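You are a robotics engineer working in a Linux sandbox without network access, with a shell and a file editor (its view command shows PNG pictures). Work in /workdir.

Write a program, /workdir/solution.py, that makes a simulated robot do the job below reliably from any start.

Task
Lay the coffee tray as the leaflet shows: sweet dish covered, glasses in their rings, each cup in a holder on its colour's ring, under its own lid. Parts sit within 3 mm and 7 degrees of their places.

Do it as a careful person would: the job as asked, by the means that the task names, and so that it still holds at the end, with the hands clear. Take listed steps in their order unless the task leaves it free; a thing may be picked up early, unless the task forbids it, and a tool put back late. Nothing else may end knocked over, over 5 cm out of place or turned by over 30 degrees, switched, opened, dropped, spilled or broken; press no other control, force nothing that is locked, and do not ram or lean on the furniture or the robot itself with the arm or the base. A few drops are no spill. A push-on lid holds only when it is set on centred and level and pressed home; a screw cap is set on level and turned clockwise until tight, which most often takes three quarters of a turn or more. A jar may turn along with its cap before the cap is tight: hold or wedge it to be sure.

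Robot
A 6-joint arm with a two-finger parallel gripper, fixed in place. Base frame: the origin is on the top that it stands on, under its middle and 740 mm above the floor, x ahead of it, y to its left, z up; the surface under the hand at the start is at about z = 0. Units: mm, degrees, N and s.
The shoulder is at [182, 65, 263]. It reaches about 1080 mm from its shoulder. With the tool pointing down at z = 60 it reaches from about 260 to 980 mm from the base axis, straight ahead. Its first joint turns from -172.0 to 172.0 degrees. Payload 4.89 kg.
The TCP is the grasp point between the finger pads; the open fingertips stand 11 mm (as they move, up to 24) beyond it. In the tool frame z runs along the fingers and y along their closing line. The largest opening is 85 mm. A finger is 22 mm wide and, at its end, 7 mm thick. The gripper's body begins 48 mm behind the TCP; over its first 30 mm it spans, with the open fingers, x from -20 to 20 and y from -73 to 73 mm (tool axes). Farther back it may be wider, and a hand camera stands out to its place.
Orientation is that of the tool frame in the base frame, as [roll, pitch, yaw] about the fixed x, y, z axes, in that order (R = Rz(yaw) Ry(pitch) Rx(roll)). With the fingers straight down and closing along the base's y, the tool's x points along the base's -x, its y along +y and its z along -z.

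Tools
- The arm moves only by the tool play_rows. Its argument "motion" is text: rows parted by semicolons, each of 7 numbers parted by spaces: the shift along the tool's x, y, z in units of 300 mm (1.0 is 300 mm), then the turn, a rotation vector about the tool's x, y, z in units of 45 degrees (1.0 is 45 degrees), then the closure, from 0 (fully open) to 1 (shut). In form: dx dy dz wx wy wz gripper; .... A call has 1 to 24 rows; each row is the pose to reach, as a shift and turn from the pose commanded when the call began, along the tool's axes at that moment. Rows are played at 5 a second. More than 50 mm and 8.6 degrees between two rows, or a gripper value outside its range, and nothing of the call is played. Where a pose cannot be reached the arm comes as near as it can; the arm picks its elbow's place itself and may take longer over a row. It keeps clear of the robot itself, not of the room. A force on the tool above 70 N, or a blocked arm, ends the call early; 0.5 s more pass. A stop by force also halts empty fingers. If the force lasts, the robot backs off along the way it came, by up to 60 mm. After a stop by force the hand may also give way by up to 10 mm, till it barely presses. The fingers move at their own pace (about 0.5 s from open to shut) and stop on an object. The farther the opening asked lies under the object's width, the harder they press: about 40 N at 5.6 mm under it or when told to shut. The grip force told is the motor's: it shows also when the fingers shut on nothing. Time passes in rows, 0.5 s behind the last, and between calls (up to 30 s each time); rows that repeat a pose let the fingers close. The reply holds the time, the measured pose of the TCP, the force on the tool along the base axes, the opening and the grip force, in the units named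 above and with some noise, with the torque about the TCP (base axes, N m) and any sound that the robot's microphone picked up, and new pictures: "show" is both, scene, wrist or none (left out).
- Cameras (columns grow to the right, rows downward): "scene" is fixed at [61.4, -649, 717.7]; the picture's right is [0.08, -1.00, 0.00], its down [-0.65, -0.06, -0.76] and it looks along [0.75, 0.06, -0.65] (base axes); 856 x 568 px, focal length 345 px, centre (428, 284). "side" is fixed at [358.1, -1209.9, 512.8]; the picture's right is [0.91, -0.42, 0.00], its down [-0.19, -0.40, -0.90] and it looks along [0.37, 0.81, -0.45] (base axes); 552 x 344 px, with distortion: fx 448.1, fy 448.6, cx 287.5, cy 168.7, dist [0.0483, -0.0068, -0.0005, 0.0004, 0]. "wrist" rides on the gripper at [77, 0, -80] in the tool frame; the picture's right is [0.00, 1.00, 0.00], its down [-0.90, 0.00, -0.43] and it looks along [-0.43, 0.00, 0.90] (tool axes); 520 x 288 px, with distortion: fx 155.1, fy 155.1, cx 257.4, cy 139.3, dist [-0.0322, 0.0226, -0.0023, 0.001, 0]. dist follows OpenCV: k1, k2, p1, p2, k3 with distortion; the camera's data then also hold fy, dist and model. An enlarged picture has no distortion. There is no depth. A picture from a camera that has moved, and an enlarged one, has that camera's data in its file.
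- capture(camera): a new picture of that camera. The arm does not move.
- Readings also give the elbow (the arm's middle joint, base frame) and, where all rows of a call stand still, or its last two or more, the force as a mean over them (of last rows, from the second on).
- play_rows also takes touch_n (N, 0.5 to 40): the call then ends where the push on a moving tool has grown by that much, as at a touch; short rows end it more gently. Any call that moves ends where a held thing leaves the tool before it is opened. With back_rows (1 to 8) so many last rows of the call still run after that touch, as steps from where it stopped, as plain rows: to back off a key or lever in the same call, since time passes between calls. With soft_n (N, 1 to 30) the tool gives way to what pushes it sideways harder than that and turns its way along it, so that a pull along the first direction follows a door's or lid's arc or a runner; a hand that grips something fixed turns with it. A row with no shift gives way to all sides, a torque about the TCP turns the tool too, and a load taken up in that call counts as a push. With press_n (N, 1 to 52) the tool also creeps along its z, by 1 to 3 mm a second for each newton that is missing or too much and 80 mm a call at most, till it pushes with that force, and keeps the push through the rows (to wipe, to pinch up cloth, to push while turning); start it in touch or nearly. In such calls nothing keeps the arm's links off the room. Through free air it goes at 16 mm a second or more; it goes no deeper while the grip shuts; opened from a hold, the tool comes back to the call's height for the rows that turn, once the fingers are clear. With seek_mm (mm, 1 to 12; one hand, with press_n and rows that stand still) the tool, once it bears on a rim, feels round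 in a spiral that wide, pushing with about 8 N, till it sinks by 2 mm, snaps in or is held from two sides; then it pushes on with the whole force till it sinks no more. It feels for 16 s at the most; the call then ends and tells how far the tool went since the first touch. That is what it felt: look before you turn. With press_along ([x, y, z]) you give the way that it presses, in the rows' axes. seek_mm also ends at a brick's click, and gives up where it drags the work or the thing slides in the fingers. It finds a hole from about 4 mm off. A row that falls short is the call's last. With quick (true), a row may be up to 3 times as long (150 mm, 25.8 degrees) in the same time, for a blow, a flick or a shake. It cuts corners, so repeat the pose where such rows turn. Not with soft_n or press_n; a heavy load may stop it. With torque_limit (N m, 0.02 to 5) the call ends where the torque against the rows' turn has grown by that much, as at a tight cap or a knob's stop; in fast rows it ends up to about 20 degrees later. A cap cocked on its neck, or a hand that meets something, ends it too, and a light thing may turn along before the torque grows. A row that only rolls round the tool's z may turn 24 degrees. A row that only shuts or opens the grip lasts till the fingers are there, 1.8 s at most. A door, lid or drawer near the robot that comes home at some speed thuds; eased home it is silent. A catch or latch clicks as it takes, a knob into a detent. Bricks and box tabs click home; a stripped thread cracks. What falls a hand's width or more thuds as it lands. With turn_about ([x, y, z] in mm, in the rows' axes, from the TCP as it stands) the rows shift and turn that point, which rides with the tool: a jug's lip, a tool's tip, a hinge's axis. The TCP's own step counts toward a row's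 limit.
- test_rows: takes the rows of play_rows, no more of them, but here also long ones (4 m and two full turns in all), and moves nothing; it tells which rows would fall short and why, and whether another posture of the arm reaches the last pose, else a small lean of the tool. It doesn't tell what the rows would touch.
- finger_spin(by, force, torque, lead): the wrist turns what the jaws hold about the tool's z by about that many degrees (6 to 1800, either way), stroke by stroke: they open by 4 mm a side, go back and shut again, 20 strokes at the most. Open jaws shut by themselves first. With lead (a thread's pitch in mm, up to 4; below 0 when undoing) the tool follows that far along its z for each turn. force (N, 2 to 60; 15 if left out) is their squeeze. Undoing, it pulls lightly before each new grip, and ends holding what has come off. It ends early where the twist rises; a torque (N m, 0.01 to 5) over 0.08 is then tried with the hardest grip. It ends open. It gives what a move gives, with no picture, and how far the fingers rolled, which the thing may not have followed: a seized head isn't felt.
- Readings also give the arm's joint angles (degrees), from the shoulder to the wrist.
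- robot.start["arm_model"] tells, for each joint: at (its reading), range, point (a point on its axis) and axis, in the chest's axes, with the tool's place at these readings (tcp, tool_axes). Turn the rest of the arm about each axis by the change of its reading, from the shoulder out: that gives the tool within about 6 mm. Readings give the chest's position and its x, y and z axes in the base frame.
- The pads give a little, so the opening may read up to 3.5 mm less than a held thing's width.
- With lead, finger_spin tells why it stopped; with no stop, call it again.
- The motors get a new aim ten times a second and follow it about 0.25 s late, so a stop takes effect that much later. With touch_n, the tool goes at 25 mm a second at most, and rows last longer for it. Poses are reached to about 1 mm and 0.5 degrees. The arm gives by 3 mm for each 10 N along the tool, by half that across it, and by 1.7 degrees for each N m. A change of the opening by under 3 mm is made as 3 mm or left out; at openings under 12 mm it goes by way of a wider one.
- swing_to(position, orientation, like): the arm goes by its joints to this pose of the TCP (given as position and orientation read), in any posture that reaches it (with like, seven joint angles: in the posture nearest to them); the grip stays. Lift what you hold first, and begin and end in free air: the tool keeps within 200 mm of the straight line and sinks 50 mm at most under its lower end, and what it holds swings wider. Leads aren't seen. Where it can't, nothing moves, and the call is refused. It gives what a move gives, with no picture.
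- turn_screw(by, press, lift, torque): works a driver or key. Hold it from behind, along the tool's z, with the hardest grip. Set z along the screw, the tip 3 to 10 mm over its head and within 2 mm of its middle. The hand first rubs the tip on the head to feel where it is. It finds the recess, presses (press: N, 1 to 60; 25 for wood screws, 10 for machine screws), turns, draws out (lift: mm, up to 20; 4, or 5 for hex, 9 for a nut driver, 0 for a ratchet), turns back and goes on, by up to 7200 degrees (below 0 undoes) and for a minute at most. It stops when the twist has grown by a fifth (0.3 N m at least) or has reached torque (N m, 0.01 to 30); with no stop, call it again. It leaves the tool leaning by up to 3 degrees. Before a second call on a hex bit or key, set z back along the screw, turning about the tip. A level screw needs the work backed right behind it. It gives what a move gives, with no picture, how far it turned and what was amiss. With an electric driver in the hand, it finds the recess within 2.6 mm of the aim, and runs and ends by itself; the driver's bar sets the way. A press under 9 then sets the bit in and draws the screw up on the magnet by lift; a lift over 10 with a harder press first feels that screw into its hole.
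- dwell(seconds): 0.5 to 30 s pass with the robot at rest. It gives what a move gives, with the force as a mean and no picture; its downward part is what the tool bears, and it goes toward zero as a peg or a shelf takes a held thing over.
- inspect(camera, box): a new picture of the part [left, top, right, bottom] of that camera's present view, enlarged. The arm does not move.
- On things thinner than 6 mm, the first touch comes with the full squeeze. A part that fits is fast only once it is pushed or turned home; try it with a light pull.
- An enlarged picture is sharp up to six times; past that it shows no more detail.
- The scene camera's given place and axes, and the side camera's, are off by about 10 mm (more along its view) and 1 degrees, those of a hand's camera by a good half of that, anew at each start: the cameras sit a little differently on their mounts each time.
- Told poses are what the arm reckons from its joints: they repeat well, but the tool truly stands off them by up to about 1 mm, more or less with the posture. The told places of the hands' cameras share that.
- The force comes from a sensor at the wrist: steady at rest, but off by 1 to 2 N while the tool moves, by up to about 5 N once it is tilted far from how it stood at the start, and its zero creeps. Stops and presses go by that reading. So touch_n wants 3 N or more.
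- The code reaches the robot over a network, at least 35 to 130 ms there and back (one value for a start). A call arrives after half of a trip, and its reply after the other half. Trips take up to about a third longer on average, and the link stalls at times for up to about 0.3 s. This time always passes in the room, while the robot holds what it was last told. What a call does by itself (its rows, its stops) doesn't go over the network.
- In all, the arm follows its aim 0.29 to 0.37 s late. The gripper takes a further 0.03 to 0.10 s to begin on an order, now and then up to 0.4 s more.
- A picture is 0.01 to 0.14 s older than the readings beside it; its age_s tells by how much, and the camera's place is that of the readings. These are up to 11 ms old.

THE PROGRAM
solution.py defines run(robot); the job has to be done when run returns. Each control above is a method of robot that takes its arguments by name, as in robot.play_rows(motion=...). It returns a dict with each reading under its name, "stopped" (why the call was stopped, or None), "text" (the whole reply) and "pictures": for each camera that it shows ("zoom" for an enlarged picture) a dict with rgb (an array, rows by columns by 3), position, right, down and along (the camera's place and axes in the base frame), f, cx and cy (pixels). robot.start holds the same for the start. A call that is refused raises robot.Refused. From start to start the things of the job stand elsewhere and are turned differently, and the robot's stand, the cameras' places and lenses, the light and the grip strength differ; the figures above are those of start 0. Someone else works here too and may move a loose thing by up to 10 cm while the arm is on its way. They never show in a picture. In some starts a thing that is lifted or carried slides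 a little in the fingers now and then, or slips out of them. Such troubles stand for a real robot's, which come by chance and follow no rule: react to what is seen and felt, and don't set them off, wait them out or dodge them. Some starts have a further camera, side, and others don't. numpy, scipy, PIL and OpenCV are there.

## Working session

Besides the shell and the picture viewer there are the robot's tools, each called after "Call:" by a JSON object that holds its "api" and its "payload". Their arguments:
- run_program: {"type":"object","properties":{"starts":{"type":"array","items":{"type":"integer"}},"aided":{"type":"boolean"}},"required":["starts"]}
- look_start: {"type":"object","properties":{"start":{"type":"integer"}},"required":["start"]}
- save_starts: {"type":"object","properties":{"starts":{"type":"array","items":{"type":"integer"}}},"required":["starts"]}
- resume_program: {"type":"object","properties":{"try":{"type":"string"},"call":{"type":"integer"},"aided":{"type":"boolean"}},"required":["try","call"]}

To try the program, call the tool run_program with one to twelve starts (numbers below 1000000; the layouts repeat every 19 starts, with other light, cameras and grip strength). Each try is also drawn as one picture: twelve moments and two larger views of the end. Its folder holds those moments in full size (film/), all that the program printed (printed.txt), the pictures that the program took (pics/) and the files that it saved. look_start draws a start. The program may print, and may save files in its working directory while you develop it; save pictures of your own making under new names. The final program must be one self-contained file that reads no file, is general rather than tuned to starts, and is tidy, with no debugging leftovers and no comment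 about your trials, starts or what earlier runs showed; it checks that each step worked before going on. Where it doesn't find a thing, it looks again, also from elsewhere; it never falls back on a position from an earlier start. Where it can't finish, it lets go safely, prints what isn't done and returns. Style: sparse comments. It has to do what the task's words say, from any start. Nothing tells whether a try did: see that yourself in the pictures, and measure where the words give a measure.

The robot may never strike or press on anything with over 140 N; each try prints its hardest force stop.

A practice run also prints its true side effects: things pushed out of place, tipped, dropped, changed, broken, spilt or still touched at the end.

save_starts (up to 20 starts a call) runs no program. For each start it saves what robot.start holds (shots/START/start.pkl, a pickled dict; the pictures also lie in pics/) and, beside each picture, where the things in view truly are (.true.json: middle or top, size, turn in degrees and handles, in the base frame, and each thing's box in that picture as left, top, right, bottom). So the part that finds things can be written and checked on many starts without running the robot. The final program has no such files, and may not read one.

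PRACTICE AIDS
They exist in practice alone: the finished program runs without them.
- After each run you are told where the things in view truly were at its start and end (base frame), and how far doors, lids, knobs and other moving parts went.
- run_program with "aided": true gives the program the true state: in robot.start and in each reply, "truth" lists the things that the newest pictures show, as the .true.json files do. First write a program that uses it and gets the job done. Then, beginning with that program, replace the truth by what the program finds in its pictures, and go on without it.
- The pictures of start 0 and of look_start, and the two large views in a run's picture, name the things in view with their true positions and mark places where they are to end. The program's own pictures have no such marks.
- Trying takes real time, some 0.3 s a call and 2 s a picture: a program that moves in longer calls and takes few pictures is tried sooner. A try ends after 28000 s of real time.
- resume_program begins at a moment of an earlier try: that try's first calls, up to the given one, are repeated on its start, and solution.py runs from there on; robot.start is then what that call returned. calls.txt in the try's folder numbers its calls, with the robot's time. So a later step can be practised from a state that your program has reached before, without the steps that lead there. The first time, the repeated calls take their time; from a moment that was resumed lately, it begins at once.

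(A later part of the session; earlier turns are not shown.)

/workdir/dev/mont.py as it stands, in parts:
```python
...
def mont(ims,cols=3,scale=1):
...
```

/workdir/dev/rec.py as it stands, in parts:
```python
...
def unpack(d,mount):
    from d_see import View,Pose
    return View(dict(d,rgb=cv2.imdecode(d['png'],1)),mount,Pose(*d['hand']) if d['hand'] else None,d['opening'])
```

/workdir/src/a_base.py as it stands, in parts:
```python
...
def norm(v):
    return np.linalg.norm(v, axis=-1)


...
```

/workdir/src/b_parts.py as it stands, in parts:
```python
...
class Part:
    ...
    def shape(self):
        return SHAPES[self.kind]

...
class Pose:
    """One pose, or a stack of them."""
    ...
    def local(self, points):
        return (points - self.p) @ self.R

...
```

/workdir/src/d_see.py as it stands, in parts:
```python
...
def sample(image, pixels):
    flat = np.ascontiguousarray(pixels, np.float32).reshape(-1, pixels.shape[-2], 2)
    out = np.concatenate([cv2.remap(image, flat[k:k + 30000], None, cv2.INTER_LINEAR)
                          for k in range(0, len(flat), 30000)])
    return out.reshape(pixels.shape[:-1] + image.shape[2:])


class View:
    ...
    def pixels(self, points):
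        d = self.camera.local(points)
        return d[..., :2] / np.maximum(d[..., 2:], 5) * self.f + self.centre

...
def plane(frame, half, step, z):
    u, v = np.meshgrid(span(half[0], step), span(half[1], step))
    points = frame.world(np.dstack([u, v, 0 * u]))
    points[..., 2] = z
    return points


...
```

```bash
cd /workdir; cat src/c_arm.py
```

```text
from b_parts import *  # DEV


# ---------------------------------------------------------------- the arm

SHOULDER = np.array([60., 0, 263])
UPPER_ARM, FOREARM, SIDESTEP, WRIST, HAND = 425., 392., 134., 100., 242.
JOINTS_FROM = np.array([-165, -88, 20, -55, 28, -168])
JOINTS_TO = np.array([165, 105, 155, 215, 152, 168])
OPENING = 85.
DOWN = np.diag([-1., 1, -1])
ROW_MM, ROW_DEG = 45., 8.


def hand_pose(yaw, lean):
    """Fingers down, leaning toward `yaw`; the camera is on the side away from `yaw`."""
    return turn(np.multiply.outer(yaw, Z)) @ turn(np.multiply.outer(lean, -Y)) @ DOWN


def fingertip(opening):
    return np.sqrt(57.5 ** 2 - (opening / 2 - 5.5) ** 2) - 33


def solve_arm(poses):
    """Joint angles for a stack of tool poses, and balls (centres, radii) round the arm's links."""
    z = poses.R[..., 2]
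    hub = poses.p - HAND * z
    w = hub - SHOULDER
    q1 = heading(w) - np.degrees(np.arcsin(np.minimum(SIDESTEP / norm(w[:, :2]), 1)))
    ahead, left = compass(q1), compass(q1 + 90)
    link = unit(np.cross(z, left))
    wrist = hub - WRIST * link - SIDESTEP * left
    a, b = dot(wrist - SHOULDER, ahead), wrist[:, 2] - SHOULDER[2]
    q3 = np.arccos(np.clip((a * a + b * b - UPPER_ARM ** 2 - FOREARM ** 2) / (2 * UPPER_ARM * FOREARM), -1, 1))
    q2 = np.arctan2(a, b) - np.arctan2(FOREARM * np.sin(q3), UPPER_ARM + FOREARM * np.cos(q3))
    q4 = (q2 + q3 - np.arctan2(-link[:, 2], dot(link, ahead)) + 1.4) % (2 * np.pi) - 1.4
    q6 = np.arctan2(dot(link, poses.R[..., 1]), -dot(link, poses.R[..., 0]))
    joints = np.c_[q1, np.degrees(np.c_[q2, q3, q4]), angle(z, left), np.degrees(q6)]
    elbow = SHOULDER + UPPER_ARM * (np.sin(q2)[:, None] * ahead + np.cos(q2)[:, None] * Z)
    balls = [(SHOULDER + t * (elbow - SHOULDER) + 138 * left, 56) for t in (.4, .55, .7, .85)]
    balls += [(elbow + s * left, 64) for s in (0, 85, 165)]
    balls += [(elbow + t * (wrist - elbow) + 7 * left, 46) for t in np.arange(.1, 1, .1)]
    balls += [(wrist + s * left, 48) for s in (-22, 30, 82, 134)]
    balls += [(hub - s * link, 50) for s in (130, 60, 0)] + [(hub + s * z, 47) for s in (-28, 40, 88)]
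    return joints, np.stack([c for c, _ in balls], 1), np.array([r for _, r in balls], float)


def reachable(joints):
    return ((joints > JOINTS_FROM) & (joints < JOINTS_TO)).all(-1)


def finger_points(opening):
    half, tip = opening / 2, fingertip(opening)
    return np.array([(x, s * (half + y), tip - z) for x in (-11, -5.5, 0, 5.5, 11) for s in (-1, 1)
                     for y, z in ((0, 0), (7, 0), (0, 8), (8, 12), (0, 18), (11, 24), (0, 36), (16, 34))])


def hand_balls(opening):
    half, tip = opening / 2, fingertip(opening)
    balls = [(x, s * (half + y), tip - z, r) for x in (-7, 7) for s in (-1, 1)
             for y, z, r in ((10, 45, 9), (24, 51, 9))]
    balls += [(x, y, -64, 16) for x in (-5, 5) for y in (-57, -30, 0, 30, 57)]
    balls += [(0, y, -88, 22) for y in (-45, 45)] + [(0, 0, -95, 40), (0, 0, -128, 46)]
    balls += [(82, 0, -92, 30), (58, 0, -112, 22)]
    balls = np.array(balls, float)
    return balls[:, :3], balls[:, 3]


def hand_blocks(opening):
    """Convex pieces of the gripper, as far as it shows in the hand's camera."""
    half, tip = opening / 2, fingertip(opening)
    pieces = [[(12, half - 1, tip + 1), (12, half + 9, tip + 1), (12, half - 1, tip - 40), (14, half + 18, tip - 38)],
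              [(20, half, tip - 38), (20, half + 33, tip - 44), (20, 75, -85), (20, 6, -62)],
              [(22, 0, -47), (22, 30, -47), (38, 0, -85), (38, 38, -85)]]
    return [np.array([(x * sx, y * sy, z) for x, y, z in piece for sx in (-1, 1)])
            for piece in pieces for sy in (-1, 1)]


def sweep(a, b, swing=None, mm=ROW_MM, degrees=ROW_DEG):
    """Poses along the straight way from a to b, turning by `swing` about the vertical."""
    if swing is None:
        swing = wrap(heading(b.R[:, 1]) - heading(a.R[:, 1]))
    rest = rotvec(a.R.T @ turn(-swing * Z) @ b.R)
    count = max(1, int(np.ceil(max(norm(b.p - a.p) / mm, (abs(swing) + norm(rest)) / degrees))))
    t = np.arange(1, count + 1)[:, None] / count
    return Pose(a.p + t * (b.p - a.p), turn(t * swing * Z) @ a.R @ turn(t * rest))


def swing_within_range(a, b):
    """The turn about the vertical from a to b that doesn't run the last joint into its stop."""
    joints = solve_arm(Pose.join([a, b]))[0]
    rough = (joints[1, 0] - joints[0, 0]) - (joints[1, 5] - joints[0, 5])
    return rough + wrap(heading(b.R[:, 1]) - heading(a.R[:, 1]) - rough)


class Room:
    """What is known to be in the way: table, board, tray, leaflet and the parts."""

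    def __init__(self):
        self.tray = self.board = self.leaflet = None
        self.board_half = np.zeros(2)
        self.parts = []

    @staticmethod
    def _outside(frame, half, points):
        d = abs(frame.local(points)[..., :2]) - half
        return norm(np.maximum(d, 0)) + np.minimum(d.max(-1), 0)

    def floor(self, points):
        on_board = self._outside(self.board, self.board_half, points) < 0
        return np.where(self._outside(self.tray, TRAY_HALF, points) < 0, self.tray.p[2], BOARD_Z * on_board)

    def _fixed_gap(self, points):
        z = points[..., 2]

        def block(outside, top):
            return np.where(outside > 0, np.hypot(outside, np.maximum(z - top, 0)), z - top)

        gap = np.minimum(z, block(norm(points[..., :2]) - 250, 50))
        if self.board:
            gap = np.minimum(gap, block(self._outside(self.board, self.board_half, points), BOARD_Z))
        if self.tray:
            outside = self._outside(self.tray, TRAY_HALF, points)
            gap = np.minimum(gap, block(outside, self.tray.p[2] + 3))
            gap = np.minimum(gap, block(abs(outside + 4) - 4, self.tray.p[2] + 10))
        if self.leaflet:
            u, v, h = np.moveaxis(self.leaflet.local(points), -1, 0)
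            half, depth, top = LEAFLET[2]
            front = (h * depth - v * top) / np.hypot(depth, top)
            section = np.maximum.reduce([front, h - top, v - depth - 25, -v])
            beside = abs(u) - half
            gap = np.minimum(gap, np.where(beside > 0, np.hypot(beside, np.maximum(section, 0)), section) - 6)
        return gap

    def gap(self, points, without=()):
        gap = self._fixed_gap(points)
        for part in self.parts:
            if part not in without:
                near = norm(points - part.middle) < 95
                gap[near] = np.minimum(gap[near], part.gap(points[near]))
        return gap

    def clearance(self, poses, opening, without=(), load=None):
        """For each pose the least gap between the robot (and its load) and the room; -99 out of reach."""
        joints, links, radii = solve_arm(poses)
        ok = reachable(joints)
        result = np.full(len(poses), -99.)
        if ok.any():
            poses, links = poses[ok], links[ok]
            centres, sizes = hand_balls(opening)
            hand = poses.world(centres)
            points = finger_points(opening) if load is None else np.vstack([finger_points(opening), load])
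            own = norm(hand[:, :, None] - links[:, None, 4:16]) - sizes[:, None] - radii[4:16]
            column = norm(hand[..., :2] - SHOULDER[:2]) - sizes - 190
            result[ok] = np.minimum.reduce([
                (self.gap(links, without) - radii).min(1) - 8, (self.gap(hand, without) - sizes).min(1) - 2,
                self.gap(poses.world(points), without).min(1), own.min((1, 2)) - 10, column.min(1)])
        return result

    def passable(self, corners, opening, without=(), load=None, margin=12.):
        """Whether the way through these poses is clear; near its ends it may be as tight as they are."""
        way = Pose.join([corners[0]] + [sweep(a, b, swing_within_range(a, b), 14, 5)
                                        for a, b in zip(corners, corners[1:])])
        joints = solve_arm(way)[0]
        if not reachable(joints[1:]).all() or abs(np.diff(joints, axis=0)).max() > 25:
            return False
        gaps = self.clearance(way, opening, without, load)
        needed = np.minimum.reduce([np.full(len(way), margin),
                                    gaps[0] - 1.5 + .1 * np.maximum(norm(way.p - way.p[0]) - 30, 0),
                                    gaps[-1] - 1.5 + .1 * np.maximum(norm(way.p - way.p[-1]) - 30, 0)])
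        return gaps[-1] > 0 and (gaps >= needed).all()

    def route(self, start, goal, opening, without=(), load=None):
        """Corners of a clear way from start to goal, or None."""
        def lifted(pose, height):
            return pose.shifted(max(0, height - pose.p[2]) * Z)

        def detours():
            yield []
            level = max(start.p[2], goal.p[2])
            for rise in (0, 30, 70):
                yield [lifted(start, level + rise), lifted(goal, level + rise)]
            rng = np.random.default_rng(0)
            for k in range(160):
                p = (start.p + goal.p) / 2 + rng.normal(size=3) * [1, 1, 0] * (60 + k)
                p[2] = rng.uniform(min(level, 200), max(level, 160) + 20 + 2 * k)
                ends = [lifted(a, a.p[2] + rng.choice([0, 40, 120, 250])) for a in (start, goal)]
                via = sweep(start, goal, swing_within_range(start, goal), 14, 5).R
                R = hand_pose(heading(p) + rng.uniform(-70, 70), 0.) if k % 3 == 2 and load is None \
                    else via[rng.integers(len(via))]
                yield [ends[0], Pose(p, R), ends[1]]

        for middle in detours():
            corners = [start]
            for pose in middle + [goal]:
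                if pose is goal or min(norm(pose.p - goal.p), norm(pose.p - corners[-1].p)) > 1:
                    corners.append(pose)
            if self.passable(corners, opening, without, load):
                return corners
        return None


class Trouble(Exception):
    """A step didn't go as planned; the job looks again and retries."""


class Arm:
    def __init__(self, robot):
        self.robot = robot
        self.reading = robot.start
        self.aim = self.pose
        self.opening = self.width

    @property
    def pose(self):
        R = Rotation.from_euler('xyz', self.reading['orientation'], degrees=True).as_matrix()
        return Pose(np.array(self.reading['position'], float), R)

    @property
    def width(self):
        return self.reading['grip_width']

    def play(self, poses, **options):
        """Plays the poses as rows. Returns why the arm stopped early, or None."""
        closure = np.clip(1 - self.opening / OPENING, 0, 1)
        for first in range(0, len(poses), 24):
            rows = poses[first:first + 24]
            table = np.c_[self.aim.local(rows.p) / 300, rotvec(self.aim.R.T @ rows.R) / 45, [closure] * len(rows)]
            motion = ';'.join(' '.join(f'{v:.6f}' for v in row) for row in table)
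            self.reading = self.robot.play_rows(motion=motion, **options)
            self.aim, stopped = rows[-1], self.reading['stopped']
            miss = max(norm(self.pose.p - self.aim.p) / 2.5, norm(rotvec(self.pose.R.T @ self.aim.R)))
            if stopped or miss > 1:
                self.aim = self.pose
            if stopped or miss > 3:
                return stopped or 'the arm fell short'
        return None

    def follow(self, corners, mm=ROW_MM):
        rows = []
        for a, b in zip([self.aim] + corners, corners):
            rows += [sweep(a, b, swing_within_range(a, b), mm), b]
        stopped = self.play(Pose.join(rows))
        if stopped:
            raise Trouble(stopped)

    def feel(self, goal, mm, force):
        """Goes toward the goal in rows of `mm` till it touches something. Returns why it stopped."""
        return self.play(sweep(self.aim, goal, mm=mm), touch_n=force)

    def grip(self, opening):
        self.opening = float(np.clip(opening, 0, OPENING))
        self.play(Pose.join([self.aim] * 3))
```

```bash
cd /workdir; cat src/d_see.py src/f_job.py dev/rec.py
```

```text
from c_arm import *  # DEV


# ---------------------------------------------------------------- pictures

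def edge_field(log_image, soft=.08):
    """Per pixel a vector at twice the edge's normal angle, of length up to 1 by its contrast."""
    smooth = cv2.GaussianBlur(log_image, (0, 0), .8)
    gx, gy = cv2.Sobel(smooth, cv2.CV_32F, 1, 0) / 8, cv2.Sobel(smooth, cv2.CV_32F, 0, 1) / 8
    field = np.dstack([dot(gx, gx) - dot(gy, gy), 2 * dot(gx, gy)])
    strength = np.sqrt(norm(field)) + 1e-6
    return field / (strength * (strength + soft))[..., None]


def edge_code(tangent):
    x, y = np.moveaxis(unit(tangent), -1, 0)
    return np.stack([y * y - x * x, -2 * x * y], -1)


def sample(image, pixels):
    flat = np.ascontiguousarray(pixels, np.float32).reshape(-1, pixels.shape[-2], 2)
    out = np.concatenate([cv2.remap(image, flat[k:k + 30000], None, cv2.INTER_LINEAR)
                          for k in range(0, len(flat), 30000)])
    return out.reshape(pixels.shape[:-1] + image.shape[2:])


class View:
    """A picture without distortion. `mount` corrects its camera's told place: shift and turn in its axes."""

    def __init__(self, picture, mount=np.zeros(6), hand=None, opening=OPENING):
        self.rgb = picture['rgb']
        self.log = np.log(self.rgb.astype(np.float32) + 20)
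        self.told = Pose(np.array(picture['position'], float),
                         np.array([picture['right'], picture['down'], picture['along']], float).T)
        self.f, self.centre = picture['f'], np.array([picture['cx'], picture['cy']]) - .5
        self.hand, self.opening = hand, opening
        self.set_mount(mount)

    def set_mount(self, mount):
        self.camera = Pose(self.told.world(mount[:3]), self.told.R @ turn(mount[3:]))
        self.eye = self.camera.p
        self._free, self._edges = None, {}

    def pixels(self, points):
        d = self.camera.local(points)
        return d[..., :2] / np.maximum(d[..., 2:], 5) * self.f + self.centre

    def scale(self, point):
        return self.f / max(self.camera.local(point)[2], 20)

    @property
    def free(self):
        """1 where the gripper doesn't block the view."""
        if self._free is None:
            self._free = np.ones(self.rgb.shape[:2], np.float32)
            for block in hand_blocks(self.opening) if self.hand else ():
                corners = np.clip(self.pixels(self.hand.world(block)), -3e4, 3e4).astype(np.int32)
                cv2.fillConvexPoly(self._free, cv2.convexHull(corners), 0)
        return self._free

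    def shows(self, points):
        return sample(self.free, self.pixels(points)) > .9

    def edges(self, blur=0.):
        level = int(round(2 * np.log2(blur))) if blur > .6 else None
        if level not in self._edges:
            self._edges[level] = edge_field(self.log) * self.free[..., None] if level is None \
                else cv2.GaussianBlur(self.edges(), (0, 0), 2 ** (level / 2))
        return self._edges[level]

    def on_plane(self, points):
        """The edge field of the picture as laid onto a level grid of points, and what it shows of them."""
        pixels = self.pixels(points)
        step = norm(points[0, 1] - points[0, 0]) * self.scale(points.mean((0, 1)))
        image = cv2.GaussianBlur(self.log, (0, 0), step / 2.5) if step > 1.5 else self.log
        shown = cv2.erode((sample(self.free, pixels) > .99).astype(np.float32), np.ones((5, 5), np.uint8))
        return edge_field(sample(image, pixels)) * shown[..., None], shown


def plane(frame, half, step, z):
    u, v = np.meshgrid(span(half[0], step), span(half[1], step))
    points = frame.world(np.dstack([u, v, 0 * u]))
    points[..., 2] = z
    return points


def circle_votes(field, shown, radius, width):
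    """For each pixel how well a circle round it lies on edges, and how much of that circle shows."""
    reach = int(radius + 3 * width)
    x, y = np.meshgrid(span(reach, 1), span(reach, 1))
    band = np.exp(-.5 * ((np.hypot(x, y) - radius) / width) ** 2)
    band = (band / band.sum()).astype(np.float32)
    code = edge_code(np.dstack([-y, x])).astype(np.float32)
    votes = sum(cv2.filter2D(field[..., k], -1, band * code[..., k], borderType=cv2.BORDER_CONSTANT) for k in (0, 1))
    return votes, cv2.filter2D(shown, -1, band, borderType=cv2.BORDER_CONSTANT)


def climb(score, spread, rounds=9, tries=160):
    """The offsets that score best, by drawing ever closer round the best draws. `score(offsets, closeness)`."""
    rng = np.random.default_rng(1)
    spread = np.array(spread, float)
    mean, sigma = np.zeros(len(spread)), spread.copy()
    for _ in range(rounds):
        draws = rng.normal(size=(tries // 2, len(spread))) * sigma
        draws = mean + np.vstack([draws, -draws])
        best = draws[np.argsort(-score(draws, sigma))[:tries // 8]]
        mean, sigma = best.mean(0), .35 * sigma + .65 * best.std(0)
    return mean


# ---------------------------------------------------------------- tray, board and leaflet

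def search_tray(views, centre, half):
    """The best place for the pattern of rings within `half` of `centre`, and its score."""
    step = 2.
    points = plane(Pose.level(centre, 0), (half, half), step, TRAY_Z + RING_Z)
    votes, seen = np.sum([circle_votes(*view.on_plane(points), 21 / step, 1.) for view in views], 0)
    votes = ndimage.maximum_filter(np.minimum(votes / np.maximum(seen, 1), .6), 3)
    padded = np.pad(votes, 80)
    best = (-1, None)
    for yaw, size in product(range(0, 360, 3), (.96, 1., 1.04)):
        shifts = np.round(RINGS @ turn(yaw * Z).T * size / step).astype(int) + 80
        total = sum(padded[j:j + votes.shape[0], i:i + votes.shape[1]] for i, j, _ in shifts) / len(RINGS)
        if total.max() > best[0]:
            best = (total.max(), Pose.level(points.reshape(-1, 3)[total.argmax()] - RING_Z * Z, yaw))
    return best


def ring_centre(view, centre, radius, painted):
    """Where the ring that is expected round `centre` lies, by its ridge; None if that isn't clear."""
    spokes, along = compass(np.arange(0, 360, 4.)), np.linspace(-5, 5, 31)
    design = np.c_[spokes[:, :2], np.ones(len(spokes))]
    for _ in range(5):
        pixels = view.pixels(centre + spokes[:, None] * (radius + along)[:, None])
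        if sample(view.free, pixels).min() < .9:
            return None
        cuts = sample(view.log, pixels)
        inner, outer = cuts[:, :3].mean(1, keepdims=True), cuts[:, -3:].mean(1, keepdims=True)
        cuts = cuts - inner - (outer - inner) * (.5 + along / 10)[:, None]
        ridge = norm(cuts - .8 * painted * cuts.mean(2, keepdims=True))
        ridge = np.maximum(ridge - .3 * ridge.max(1, keepdims=True), 1e-9)
        offsets, weights = ridge @ along / ridge.sum(1), np.ones(len(spokes))
        for _ in range(4):
            fit = np.linalg.lstsq(design * weights[:, None], offsets * weights, rcond=None)[0]
            misses = offsets - design @ fit
            weights = 1 / np.hypot(1, misses / .4)
        centre = centre + [fit[0], fit[1], 0]
    return centre if np.median(abs(misses)) < .42 and abs(fit[2]) < 1.2 else None


def align_tray(view, tray, spread):
    """The tray's frame, moved so that its rings lie on edges of this view."""
    spokes = compass(np.arange(0, 360, 15.))
    points = np.vstack([c + r * spokes for c, r in zip(RINGS, RING_RADII)])
    pixels = view.pixels(tray.world(points))
    code = edge_code(view.pixels(tray.world(points + .1 * np.tile(np.cross(Z, spokes), (len(RINGS), 1)))) - pixels)

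    def moved(q):
        return Pose(tray.p + q[..., :3], turn(q[..., 3:] * Z) @ tray.R)

    def score(q, sigma):
        edges = view.edges(np.clip(sigma[0] * .5, 1.2, 3) * view.scale(tray.p))
        return dot(sample(edges, view.pixels(moved(q).world(points))), code).sum(1)

    return moved(climb(score, spread, tries=800))


def sight_rings(view, tray, among=range(len(RINGS))):
    """(view, ring number, pixel) for each ring that is clearly seen."""
    found = [(k, ring_centre(view, tray.world(RINGS[k]), RING_RADII[k], k < 4)) for k in among]
    return [(view, k, view.pixels(c)) for k, c in found if c is not None]


def adjust(sightings, tray, mount):
    """The tray's frame and the hand camera's mount that fit the sighted rings, and the typical miss in mm."""
    views = list({id(view): view for view, _, _ in sightings}.values())

    def misses(q):
        for view in views:
            view.set_mount(q[4:])
        rings = Pose.level(q[:3], q[3]).world(RINGS)
        seen = [(view.pixels(rings[k]) - pixel) / view.scale(rings[k]) * (1 if k < 4 else .6)
                for view, k, pixel in sightings]
        return np.concatenate(seen + [[.4 * (q[2] - TRAY_Z)], .3 * q[4:] / [7, 7, 12, .8, .8, .8]])

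    q = least_squares(misses, np.r_[tray.p, heading(tray.R[:, 0]), mount], loss='soft_l1', f_scale=.4).x
    return Pose.level(q[:3], q[3]), q[4:], np.median(abs(misses(q)[:-7]))


def ring_paints(views, tray):
    """For each of the eight outer rings its colour against the tray's floor, as logarithms."""
    spokes = compass(np.arange(0, 360, 6.))
    paints = []
    for centre, radius in zip(RINGS[:8], RING_RADII):
        ring, floor = (tray.world(centre + r * spokes) for r in (radius, radius - 7))
        steps = [(sample(v.log, v.pixels(ring)) - sample(v.log, v.pixels(floor)))[v.shows(ring)] for v in views]
        steps = np.vstack(steps + [np.zeros(3)])
        paints.append(np.median(steps - steps.mean(1, keepdims=True), 0))
    return np.array(paints)


def line_support(views, starts, ends, blur, count=24):
    """How well sets of straight lines (..., lines, 3) lie on edges, as a mean over the views."""
    along = np.linspace(.02, .98, count)[:, None]
    total = 0
    for view in views:
        points = starts[..., None, :] + (ends - starts)[..., None, :] * along
        pixels = view.pixels(points)
        code = edge_code(view.pixels(points + .001 * (ends - starts)[..., None, :]) - pixels)
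        total = total + dot(sample(view.edges(blur), pixels), code).mean((-1, -2))
    return total / len(views)


def search_leaflet(views, tray):
    """The leaflet's frame, from its outline in several views, and its score."""
    def frames(q):
        return Pose(tray.world(q * [1, 1, 0]) * [1, 1, 0], turn(q[:, 2:] * Z) @ tray.R)

    def score(q, blur):
        corners = frames(q).world(LEAFLET)
        return line_support(views, corners, np.roll(corners, 1, 1), blur, 14)

    coarse = grid(span(330, 14), np.arange(120, 420, 10.), span(36, 4))
    rough = np.concatenate([score(q, 3.) for q in np.array_split(coarse, 12)])
    fine = np.array([q + climb(lambda d, sigma: score(q + d, sigma[0] / 4), (9, 7, 2.5))
                     for q in coarse[np.argsort(-rough)[:12]]])
    scores = score(fine, 0)
    return scores.max(), frames(fine)[scores.argmax()]


def search_board(views, tray):
    """The frame and half sizes of the board that the tray stands on, each edge sought outward from the tray."""
    reaches = []
    for outward, beside, near, far, length in ((X, Y, 300, 560, 120), (-X, Y, 300, 560, 120),
                                               (Y, X, 122, 230, 400), (-Y, X, 122, 205, 400)):
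        offsets = np.arange(near, far, 1.)
        middles = offsets[:, None, None] * outward + (BOARD_Z - tray.p[2]) * Z
        support = line_support(views, tray.world(middles - length * beside), tray.world(middles + length * beside), 0, 80)
        reaches.append(offsets[np.argmax(support > .6 * support.max())] + .5)
    reaches = np.reshape(reaches, (2, 2))
    return Pose(tray.world([*(reaches @ [.5, -.5]), 0]), tray.R), reaches.mean(1)
from d_see import *  # DEV


# ---------------------------------------------------------------- the job

OVERHEAD = 400.


class Eyes:
    """Takes the hand's camera where it is wanted, and pictures from there."""

    def __init__(self, robot, arm, room):
        self.robot, self.arm, self.room = robot, arm, room
        self.lens = robot.start['pictures']['wrist']
        self.size = np.array(self.lens['rgb'].shape[1::-1])
        told = View(self.lens).told
        self.told = Pose(arm.pose.local(told.p), arm.pose.R.T @ told.R)
        self.mount = np.zeros(6)

    def picture(self, box=None):
        box = [0, 0, *self.size] if box is None else box
        reply = self.robot.inspect(camera='wrist', box=[int(v) for v in box])
        return View(reply['pictures']['zoom'], self.mount, self.arm.pose, self.arm.width)

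    def close_up(self, point, half):
        """An enlarged picture of what lies within `half` mm of the point."""
        d = Pose(self.told.world(self.mount[:3]), self.told.R).local(self.arm.pose.local(point))
        depth = max(d[2], 40)
        centre = d[:2] / depth * self.lens['f'] + [self.lens['cx'], self.lens['cy']]
        centre = np.clip(centre, 25, self.size - 25)
        reach = max(half * norm(d) / depth * self.lens['f'] / depth, 24)
        return self.picture([*np.maximum(centre - reach, 0), *np.minimum(centre + reach, self.size)])

    def tiles(self):
        """The part of the view that the gripper leaves free, in four enlarged pictures."""
        w, h = self.size
        return [self.picture([x * w, y * h, (x + .39) * w, (y + .39) * h]) for x in (.13, .48) for y in (0, .33)]

    def travel(self, goal, without=(), load=None, mm=ROW_MM):
        corners = self.room.route(self.arm.aim, goal, self.arm.opening, without, load)
        if corners is None:
            return False
        self.arm.follow(corners[1:], mm)
        return True

    def stand_at(self, eye, yaw, lean):
        """Brings the camera to `eye`, or as near to that as the arm can."""
        options = grid(span(60, 20), span(30, 10), np.arange(0, 241, 30.), [0, 50, 120])
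        options = options[np.argsort(abs(options) @ [.5, 1.5, 1, 1], kind='stable')]
        R = hand_pose(yaw + options[:, 0], lean + options[:, 1])
        inward = unit((SHOULDER - eye) * [1, 1, 0])
        poses = Pose(eye + options[:, 2:3] * inward + options[:, 3:] * Z - R @ self.told.p, R)
        clear = np.flatnonzero((self.room.clearance(poses, self.arm.opening) > 15) & (poses.p[:, 2] > 135))
        return any(self.travel(poses[k]) for k in clear[:4])

    def rise(self):
        if self.arm.aim.p[2] < OVERHEAD:
            self.arm.follow([self.arm.aim.shifted((OVERHEAD - self.arm.aim.p[2]) * Z)])

    def tray_guesses(self):
        """Rough places of the tray: by the fixed camera, then by the hand's from all round."""
        def scene():
            return View(self.robot.capture(camera='scene')['pictures']['scene'])

        yield search_tray([scene()], SHOULDER, 1100)
        for yaw in (-30, 30, -90, 90):
            if self.stand_at(SHOULDER * X + 450 * compass(yaw) + (OVERHEAD + 80) * Z, yaw, 0):
                yield search_tray([self.picture()], self.arm.pose.p, 600)
                yield search_tray([scene()], SHOULDER, 1100)

    def find_tray(self):
        self.rise()
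        for score, guess in self.tray_guesses():
            yaw = heading(guess.p)
            if score < .22 or not self.stand_at(guess.p * [1, 1, 0] + (OVERHEAD + 80) * Z, yaw, -10):
                continue
            view = self.close_up(guess.p, 190)
            score, tray = search_tray([view], guess.p, 240)
            if score > .25:
                both = [align_tray(view, Pose(tray.p, turn(flip * Z) @ tray.R), (5, 5, 12, 1.5)) for flip in (0, 180)]
                paints = [norm(ring_paints([view], a)) for a in both]
                return both[np.argmax([p[:4].sum() - p[4:].sum() for p in paints])], view
        raise Trouble('the tray was not found')

    def set_up(self):
        """Finds the tray, the camera's true place on the hand, the leaflet and the board."""
        room = self.room
        tray, view = self.find_tray()
        sightings = sight_rings(view, tray)
        tray, self.mount, _ = adjust(sightings, tray, self.mount)
        away = heading(-tray.R[:, 1])
        overviews = []
        for u, v, swing in ((-130, 210, -15), (130, 130, 15)):
            if self.stand_at(tray.world([u, v, OVERHEAD + 110]), away + swing, -22):
                overviews.append(self.picture())
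        room.leaflet = search_leaflet(overviews, tray)[1]
        room.tray = tray
        for swing, lean, height in ((0, -15, 250), (80, -22, 230), (-80, -22, 230), (-80, 10, 220), (0, 0, 190)):
            back = height * np.tan(np.radians(lean + 14)) * compass(away + swing)
            if self.stand_at(tray.world([0, -30, height]) - back, away + swing, lean):
                view = self.close_up(tray.p, 115)
                sightings += sight_rings(view, align_tray(view, tray, (4, 4, 5, .5)))
                tray, self.mount, miss = adjust(sightings, tray, self.mount)
                print('cal', len(sightings), tray.p, heading(tray.R[:, 0]), self.mount, miss)  # DEV
        for view in overviews:
            view.set_mount(self.mount)
        score, room.leaflet = search_leaflet(overviews, tray)
        print('leaflet', score, tray.local(room.leaflet.p), heading(room.leaflet.R[:, 0]))  # DEV
        room.tray = tray
        return overviews, sightings

    def survey(self):
        tray = self.room.tray
        away = heading(-tray.R[:, 1])
        views = []
        for side in (-1, 1):
            stations = [(180, -60, 280, 0, 0), (330, -70, 290, 90, -10), (400, 170, 290, 0, -10), (300, 130, 290, 90, -10)]
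            for u, v, height, swing, lean in stations:
                if self.stand_at(tray.world([side * u, v, height]), away + side * swing, lean):
                    views += self.tiles()
        return views
import pickle,time,numpy as np,cv2
class Rec:
    def __init__(s,robot):
        s.robot=robot; s.start=robot.start; s.Refused=robot.Refused; s.n=0; s.truth=robot.start.get('truth')
    def __getattr__(s,name):
        f=getattr(s.robot,name)
        def call(**k):
            r=f(**k); s.n+=1; s.truth=r.get('truth',s.truth); return r
        return call
def pack(v):
    return dict(png=cv2.imencode('.png',v.rgb)[1],position=v.told.p,right=v.told.R[:,0],down=v.told.R[:,1],along=v.told.R[:,2],f=v.f,cx=v.centre[0]+.5,cy=v.centre[1]+.5,hand=(v.hand.p,v.hand.R) if v.hand else None,opening=v.opening)
def unpack(d,mount):
    from d_see import View,Pose
    return View(dict(d,rgb=cv2.imdecode(d['png'],1)),mount,Pose(*d['hand']) if d['hand'] else None,d['opening'])
```

View /workdir/start0/pics/000_scene.png

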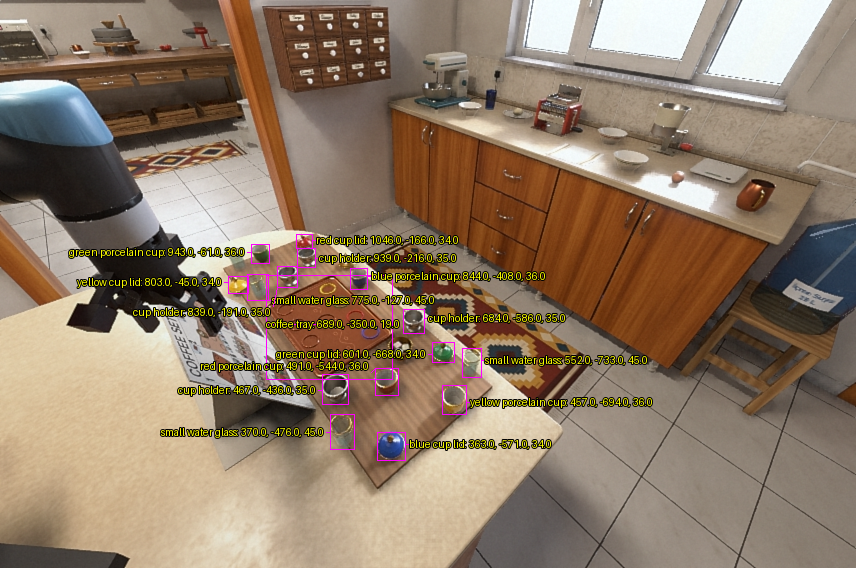

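```bash
cd /workdir; cat dev/mont.py; cat > dev/showsurvey.py <<'E'
import sys; sys.path[:0]=['/workdir/src','/workdir/dev']
from f_job import *; from rec import *
d=pickle.load(open(sys.argv[1],'rb'))
key=sys.argv[2]
ims=[cv2.imdecode(v['png'],1)[...,::-1] for v in d[key]]
a,b=int(sys.argv[3]),int(sys.argv[4]); ims=ims[a:b]
cols=int(sys.argv[5])
H=max(i.shape[0] for i in ims);W=max(i.shape[1] for i in ims)
out=np.zeros(((len(ims)+cols-1)//cols*H,cols*W,3),np.uint8)
for k,i in enumerate(ims): out[k//cols*H:k//cols*H+i.shape[0],k%cols*W:k%cols*W+i.shape[1]]=i
cv2.imwrite('/tmp/m.png',out); print(out.shape,len(d[key]))
E
python dev/showsurvey.py runs/005_start1/survey.pkl cal 0 6 3; cp /tmp/m.png /tmp/m1.png;  python dev/showsurvey.py runs/005_start1/survey.pkl views 0 16 4; cat runs/005_start1/printed.txt
```

```text
import sys,cv2,numpy as np
def mont(ims,cols=3,scale=1):
    ims=[cv2.resize(i,None,fx=scale,fy=scale,interpolation=cv2.INTER_CUBIC) if scale!=1 else i for i in ims]
    h=max(i.shape[0] for i in ims);w=max(i.shape[1] for i in ims)
    rows=-(-len(ims)//cols)
    o=np.zeros((rows*h,cols*w,3),np.uint8)
    for k,i in enumerate(ims):
        if i.ndim==2: i=cv2.cvtColor(i,cv2.COLOR_GRAY2BGR)
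        o[k//cols*h:k//cols*h+i.shape[0],k%cols*w:k%cols*w+i.shape[1]]=i
    return o
if __name__=='__main__':
    cv2.imwrite(sys.argv[1],mont([cv2.imread(f) for f in sys.argv[4:]],int(sys.argv[2]),float(sys.argv[3])))
(578, 1560, 3) 6
(1156, 2080, 3) 32
cal 16 [ 545.83 -275.17   15.03] 45.07033764719777 [-4.33 -6.66 10.07  0.42  0.91  0.18] 0.1905828272430886
cal 20 [ 549.39 -280.11   15.07] 45.09545817936857 [-3.07 -0.2  11.47  0.56  0.45  0.  ] 0.18423995202498378
cal 24 [ 549.44 -280.13   14.97] 44.93105395670571 [-3.1  -0.24 11.5   0.55  0.4   0.18] 0.21143655197745548
cal 29 [ 549.27 -280.46   15.06] 45.53006730261742 [-3.33 -0.16 11.65  0.58  0.55 -0.39] 0.21351610028298892
cal 33 [ 549.59 -280.18   15.34] 44.72460237627173 [-3.15 -0.34 11.5   0.52  0.35  0.39] 0.21560127456423675
leaflet 0.5383618807045532 [  3.01 151.94 -15.34] 46.0294826298734
board [  0.5 -24.    0. ] [428.  161.5] 32 real 50.713433504104614
```

View /tmp/m1.png

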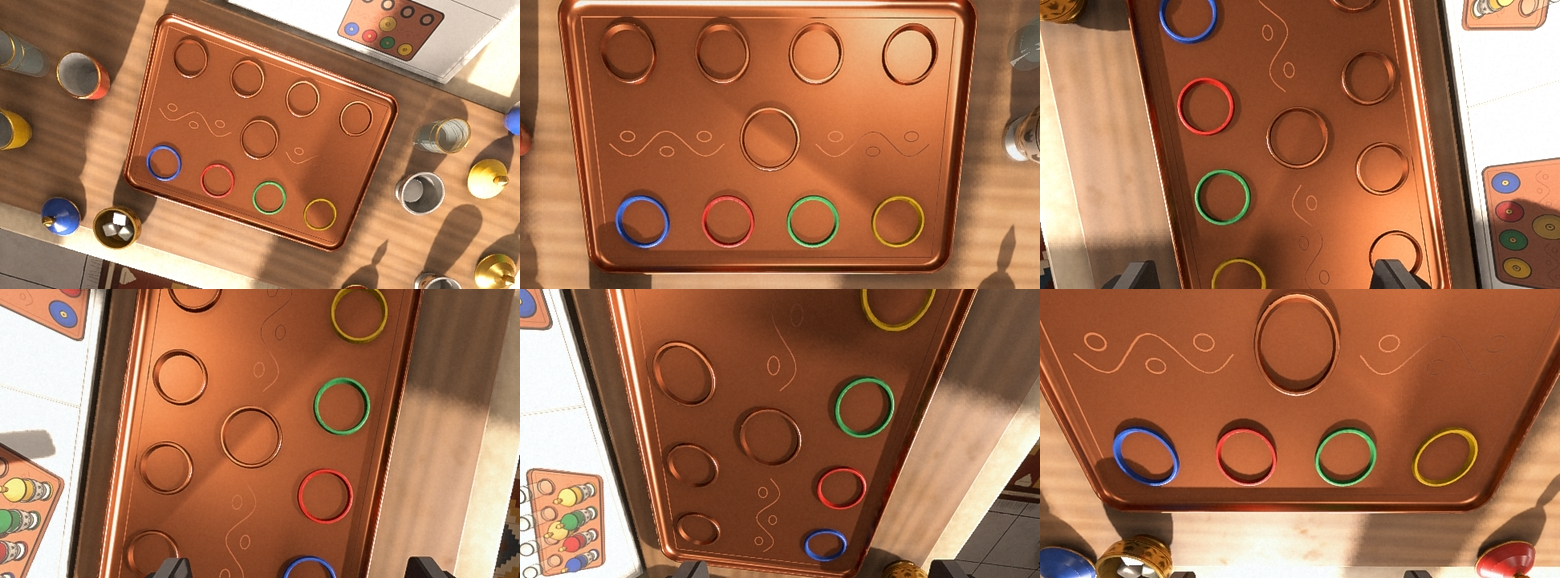

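View /tmp/m.png

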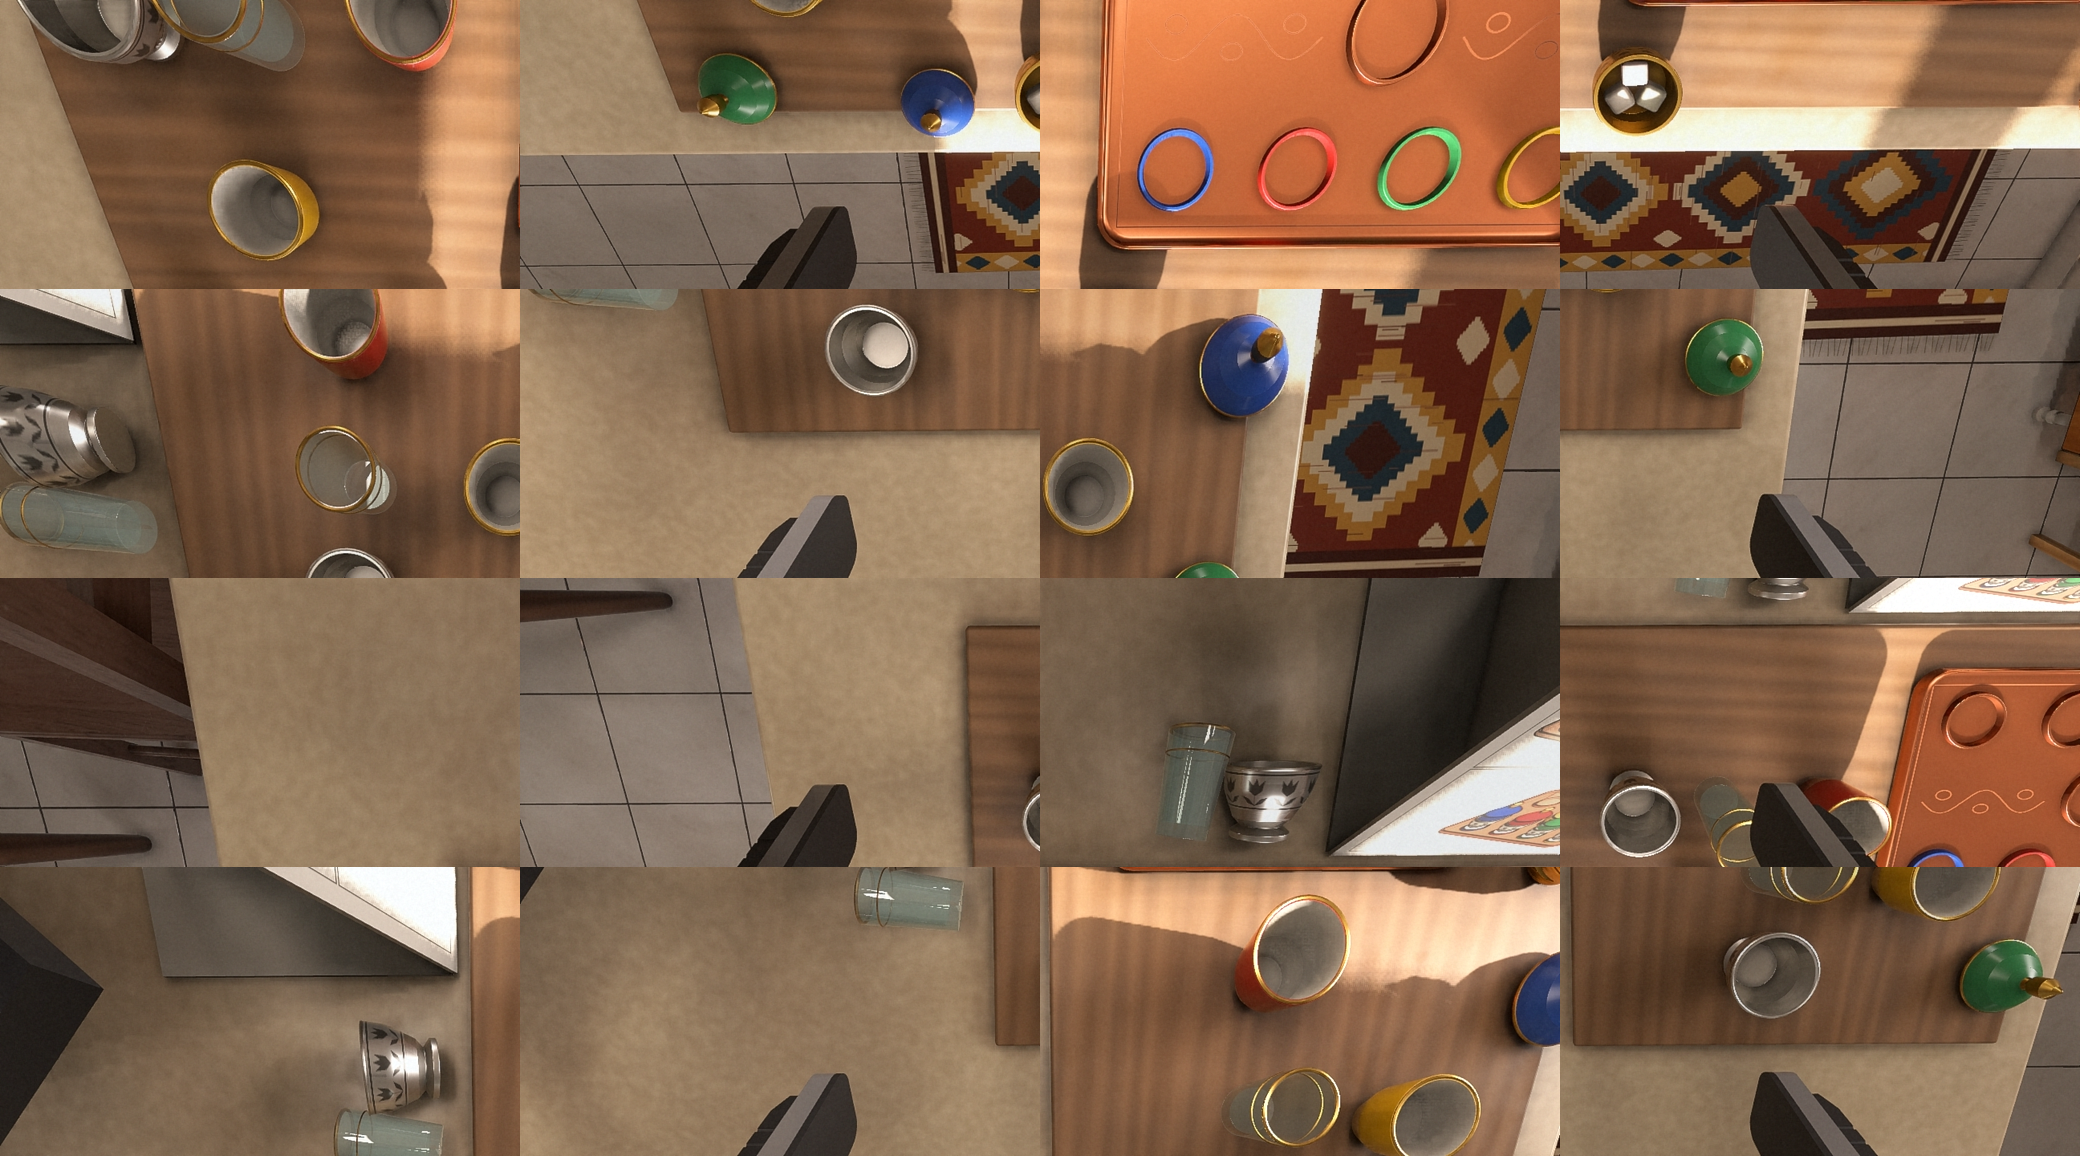

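```bash
cd /workdir; cat > dev/cover.py <<'E'
import sys; sys.path[:0]=['/workdir/src','/workdir/dev']
from f_job import *; from rec import *; from mont import mont
ims=[]
for f in sys.argv[1:]:
    d=pickle.load(open(f,'rb')); tray=Pose(*d['tray'])
    views=[unpack(v,d['mount']) for v in d['views']]
    pts=plane(tray,(560,320),2,45)
    cnt=0; acc=0; w=0
    for v in views:
        px=v.pixels(pts); s=sample(v.free,px)>.9
        dist=norm(pts-v.eye); s&=(v.f/dist>.85)
        cnt=cnt+s; ww=s*(300/dist)**12
        acc=acc+sample(v.rgb,px)*ww[...,None]; w=w+ww
    ims+= [(acc/np.maximum(w,1e-9)[...,None]).astype(np.uint8)[::-1,:,::-1], cv2.applyColorMap(np.minimum(cnt*50,255).astype(np.uint8),cv2.COLORMAP_JET)[::-1]]
    print([tuple(tray.local(v.eye).round()) for v in views[::4]])
cv2.imwrite('/tmp/m.png',mont(ims,2,1.5))
E
python dev/cover.py runs/005_start1/survey.pkl runs/005_start9/survey.pkl | sed 's/np.float64//g'
```

```text
[((-182.0), (-64.0), (270.0)), ((-332.0), (-68.0), (279.0)), ((-403.0), (167.0), (279.0)), ((-302.0), (131.0), (279.0)), ((178.0), (-64.0), (269.0)), ((332.0), (-73.0), (279.0)), ((398.0), (168.0), (279.0)), ((302.0), (126.0), (279.0))]
[((-179.0), (-61.0), (275.0)), ((-310.0), (-51.0), (285.0)), ((-399.0), (170.0), (285.0)), ((-300.0), (127.0), (285.0)), ((182.0), (-61.0), (275.0)), ((329.0), (-68.0), (285.0)), ((402.0), (170.0), (285.0)), ((299.0), (132.0), (285.0))]
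```

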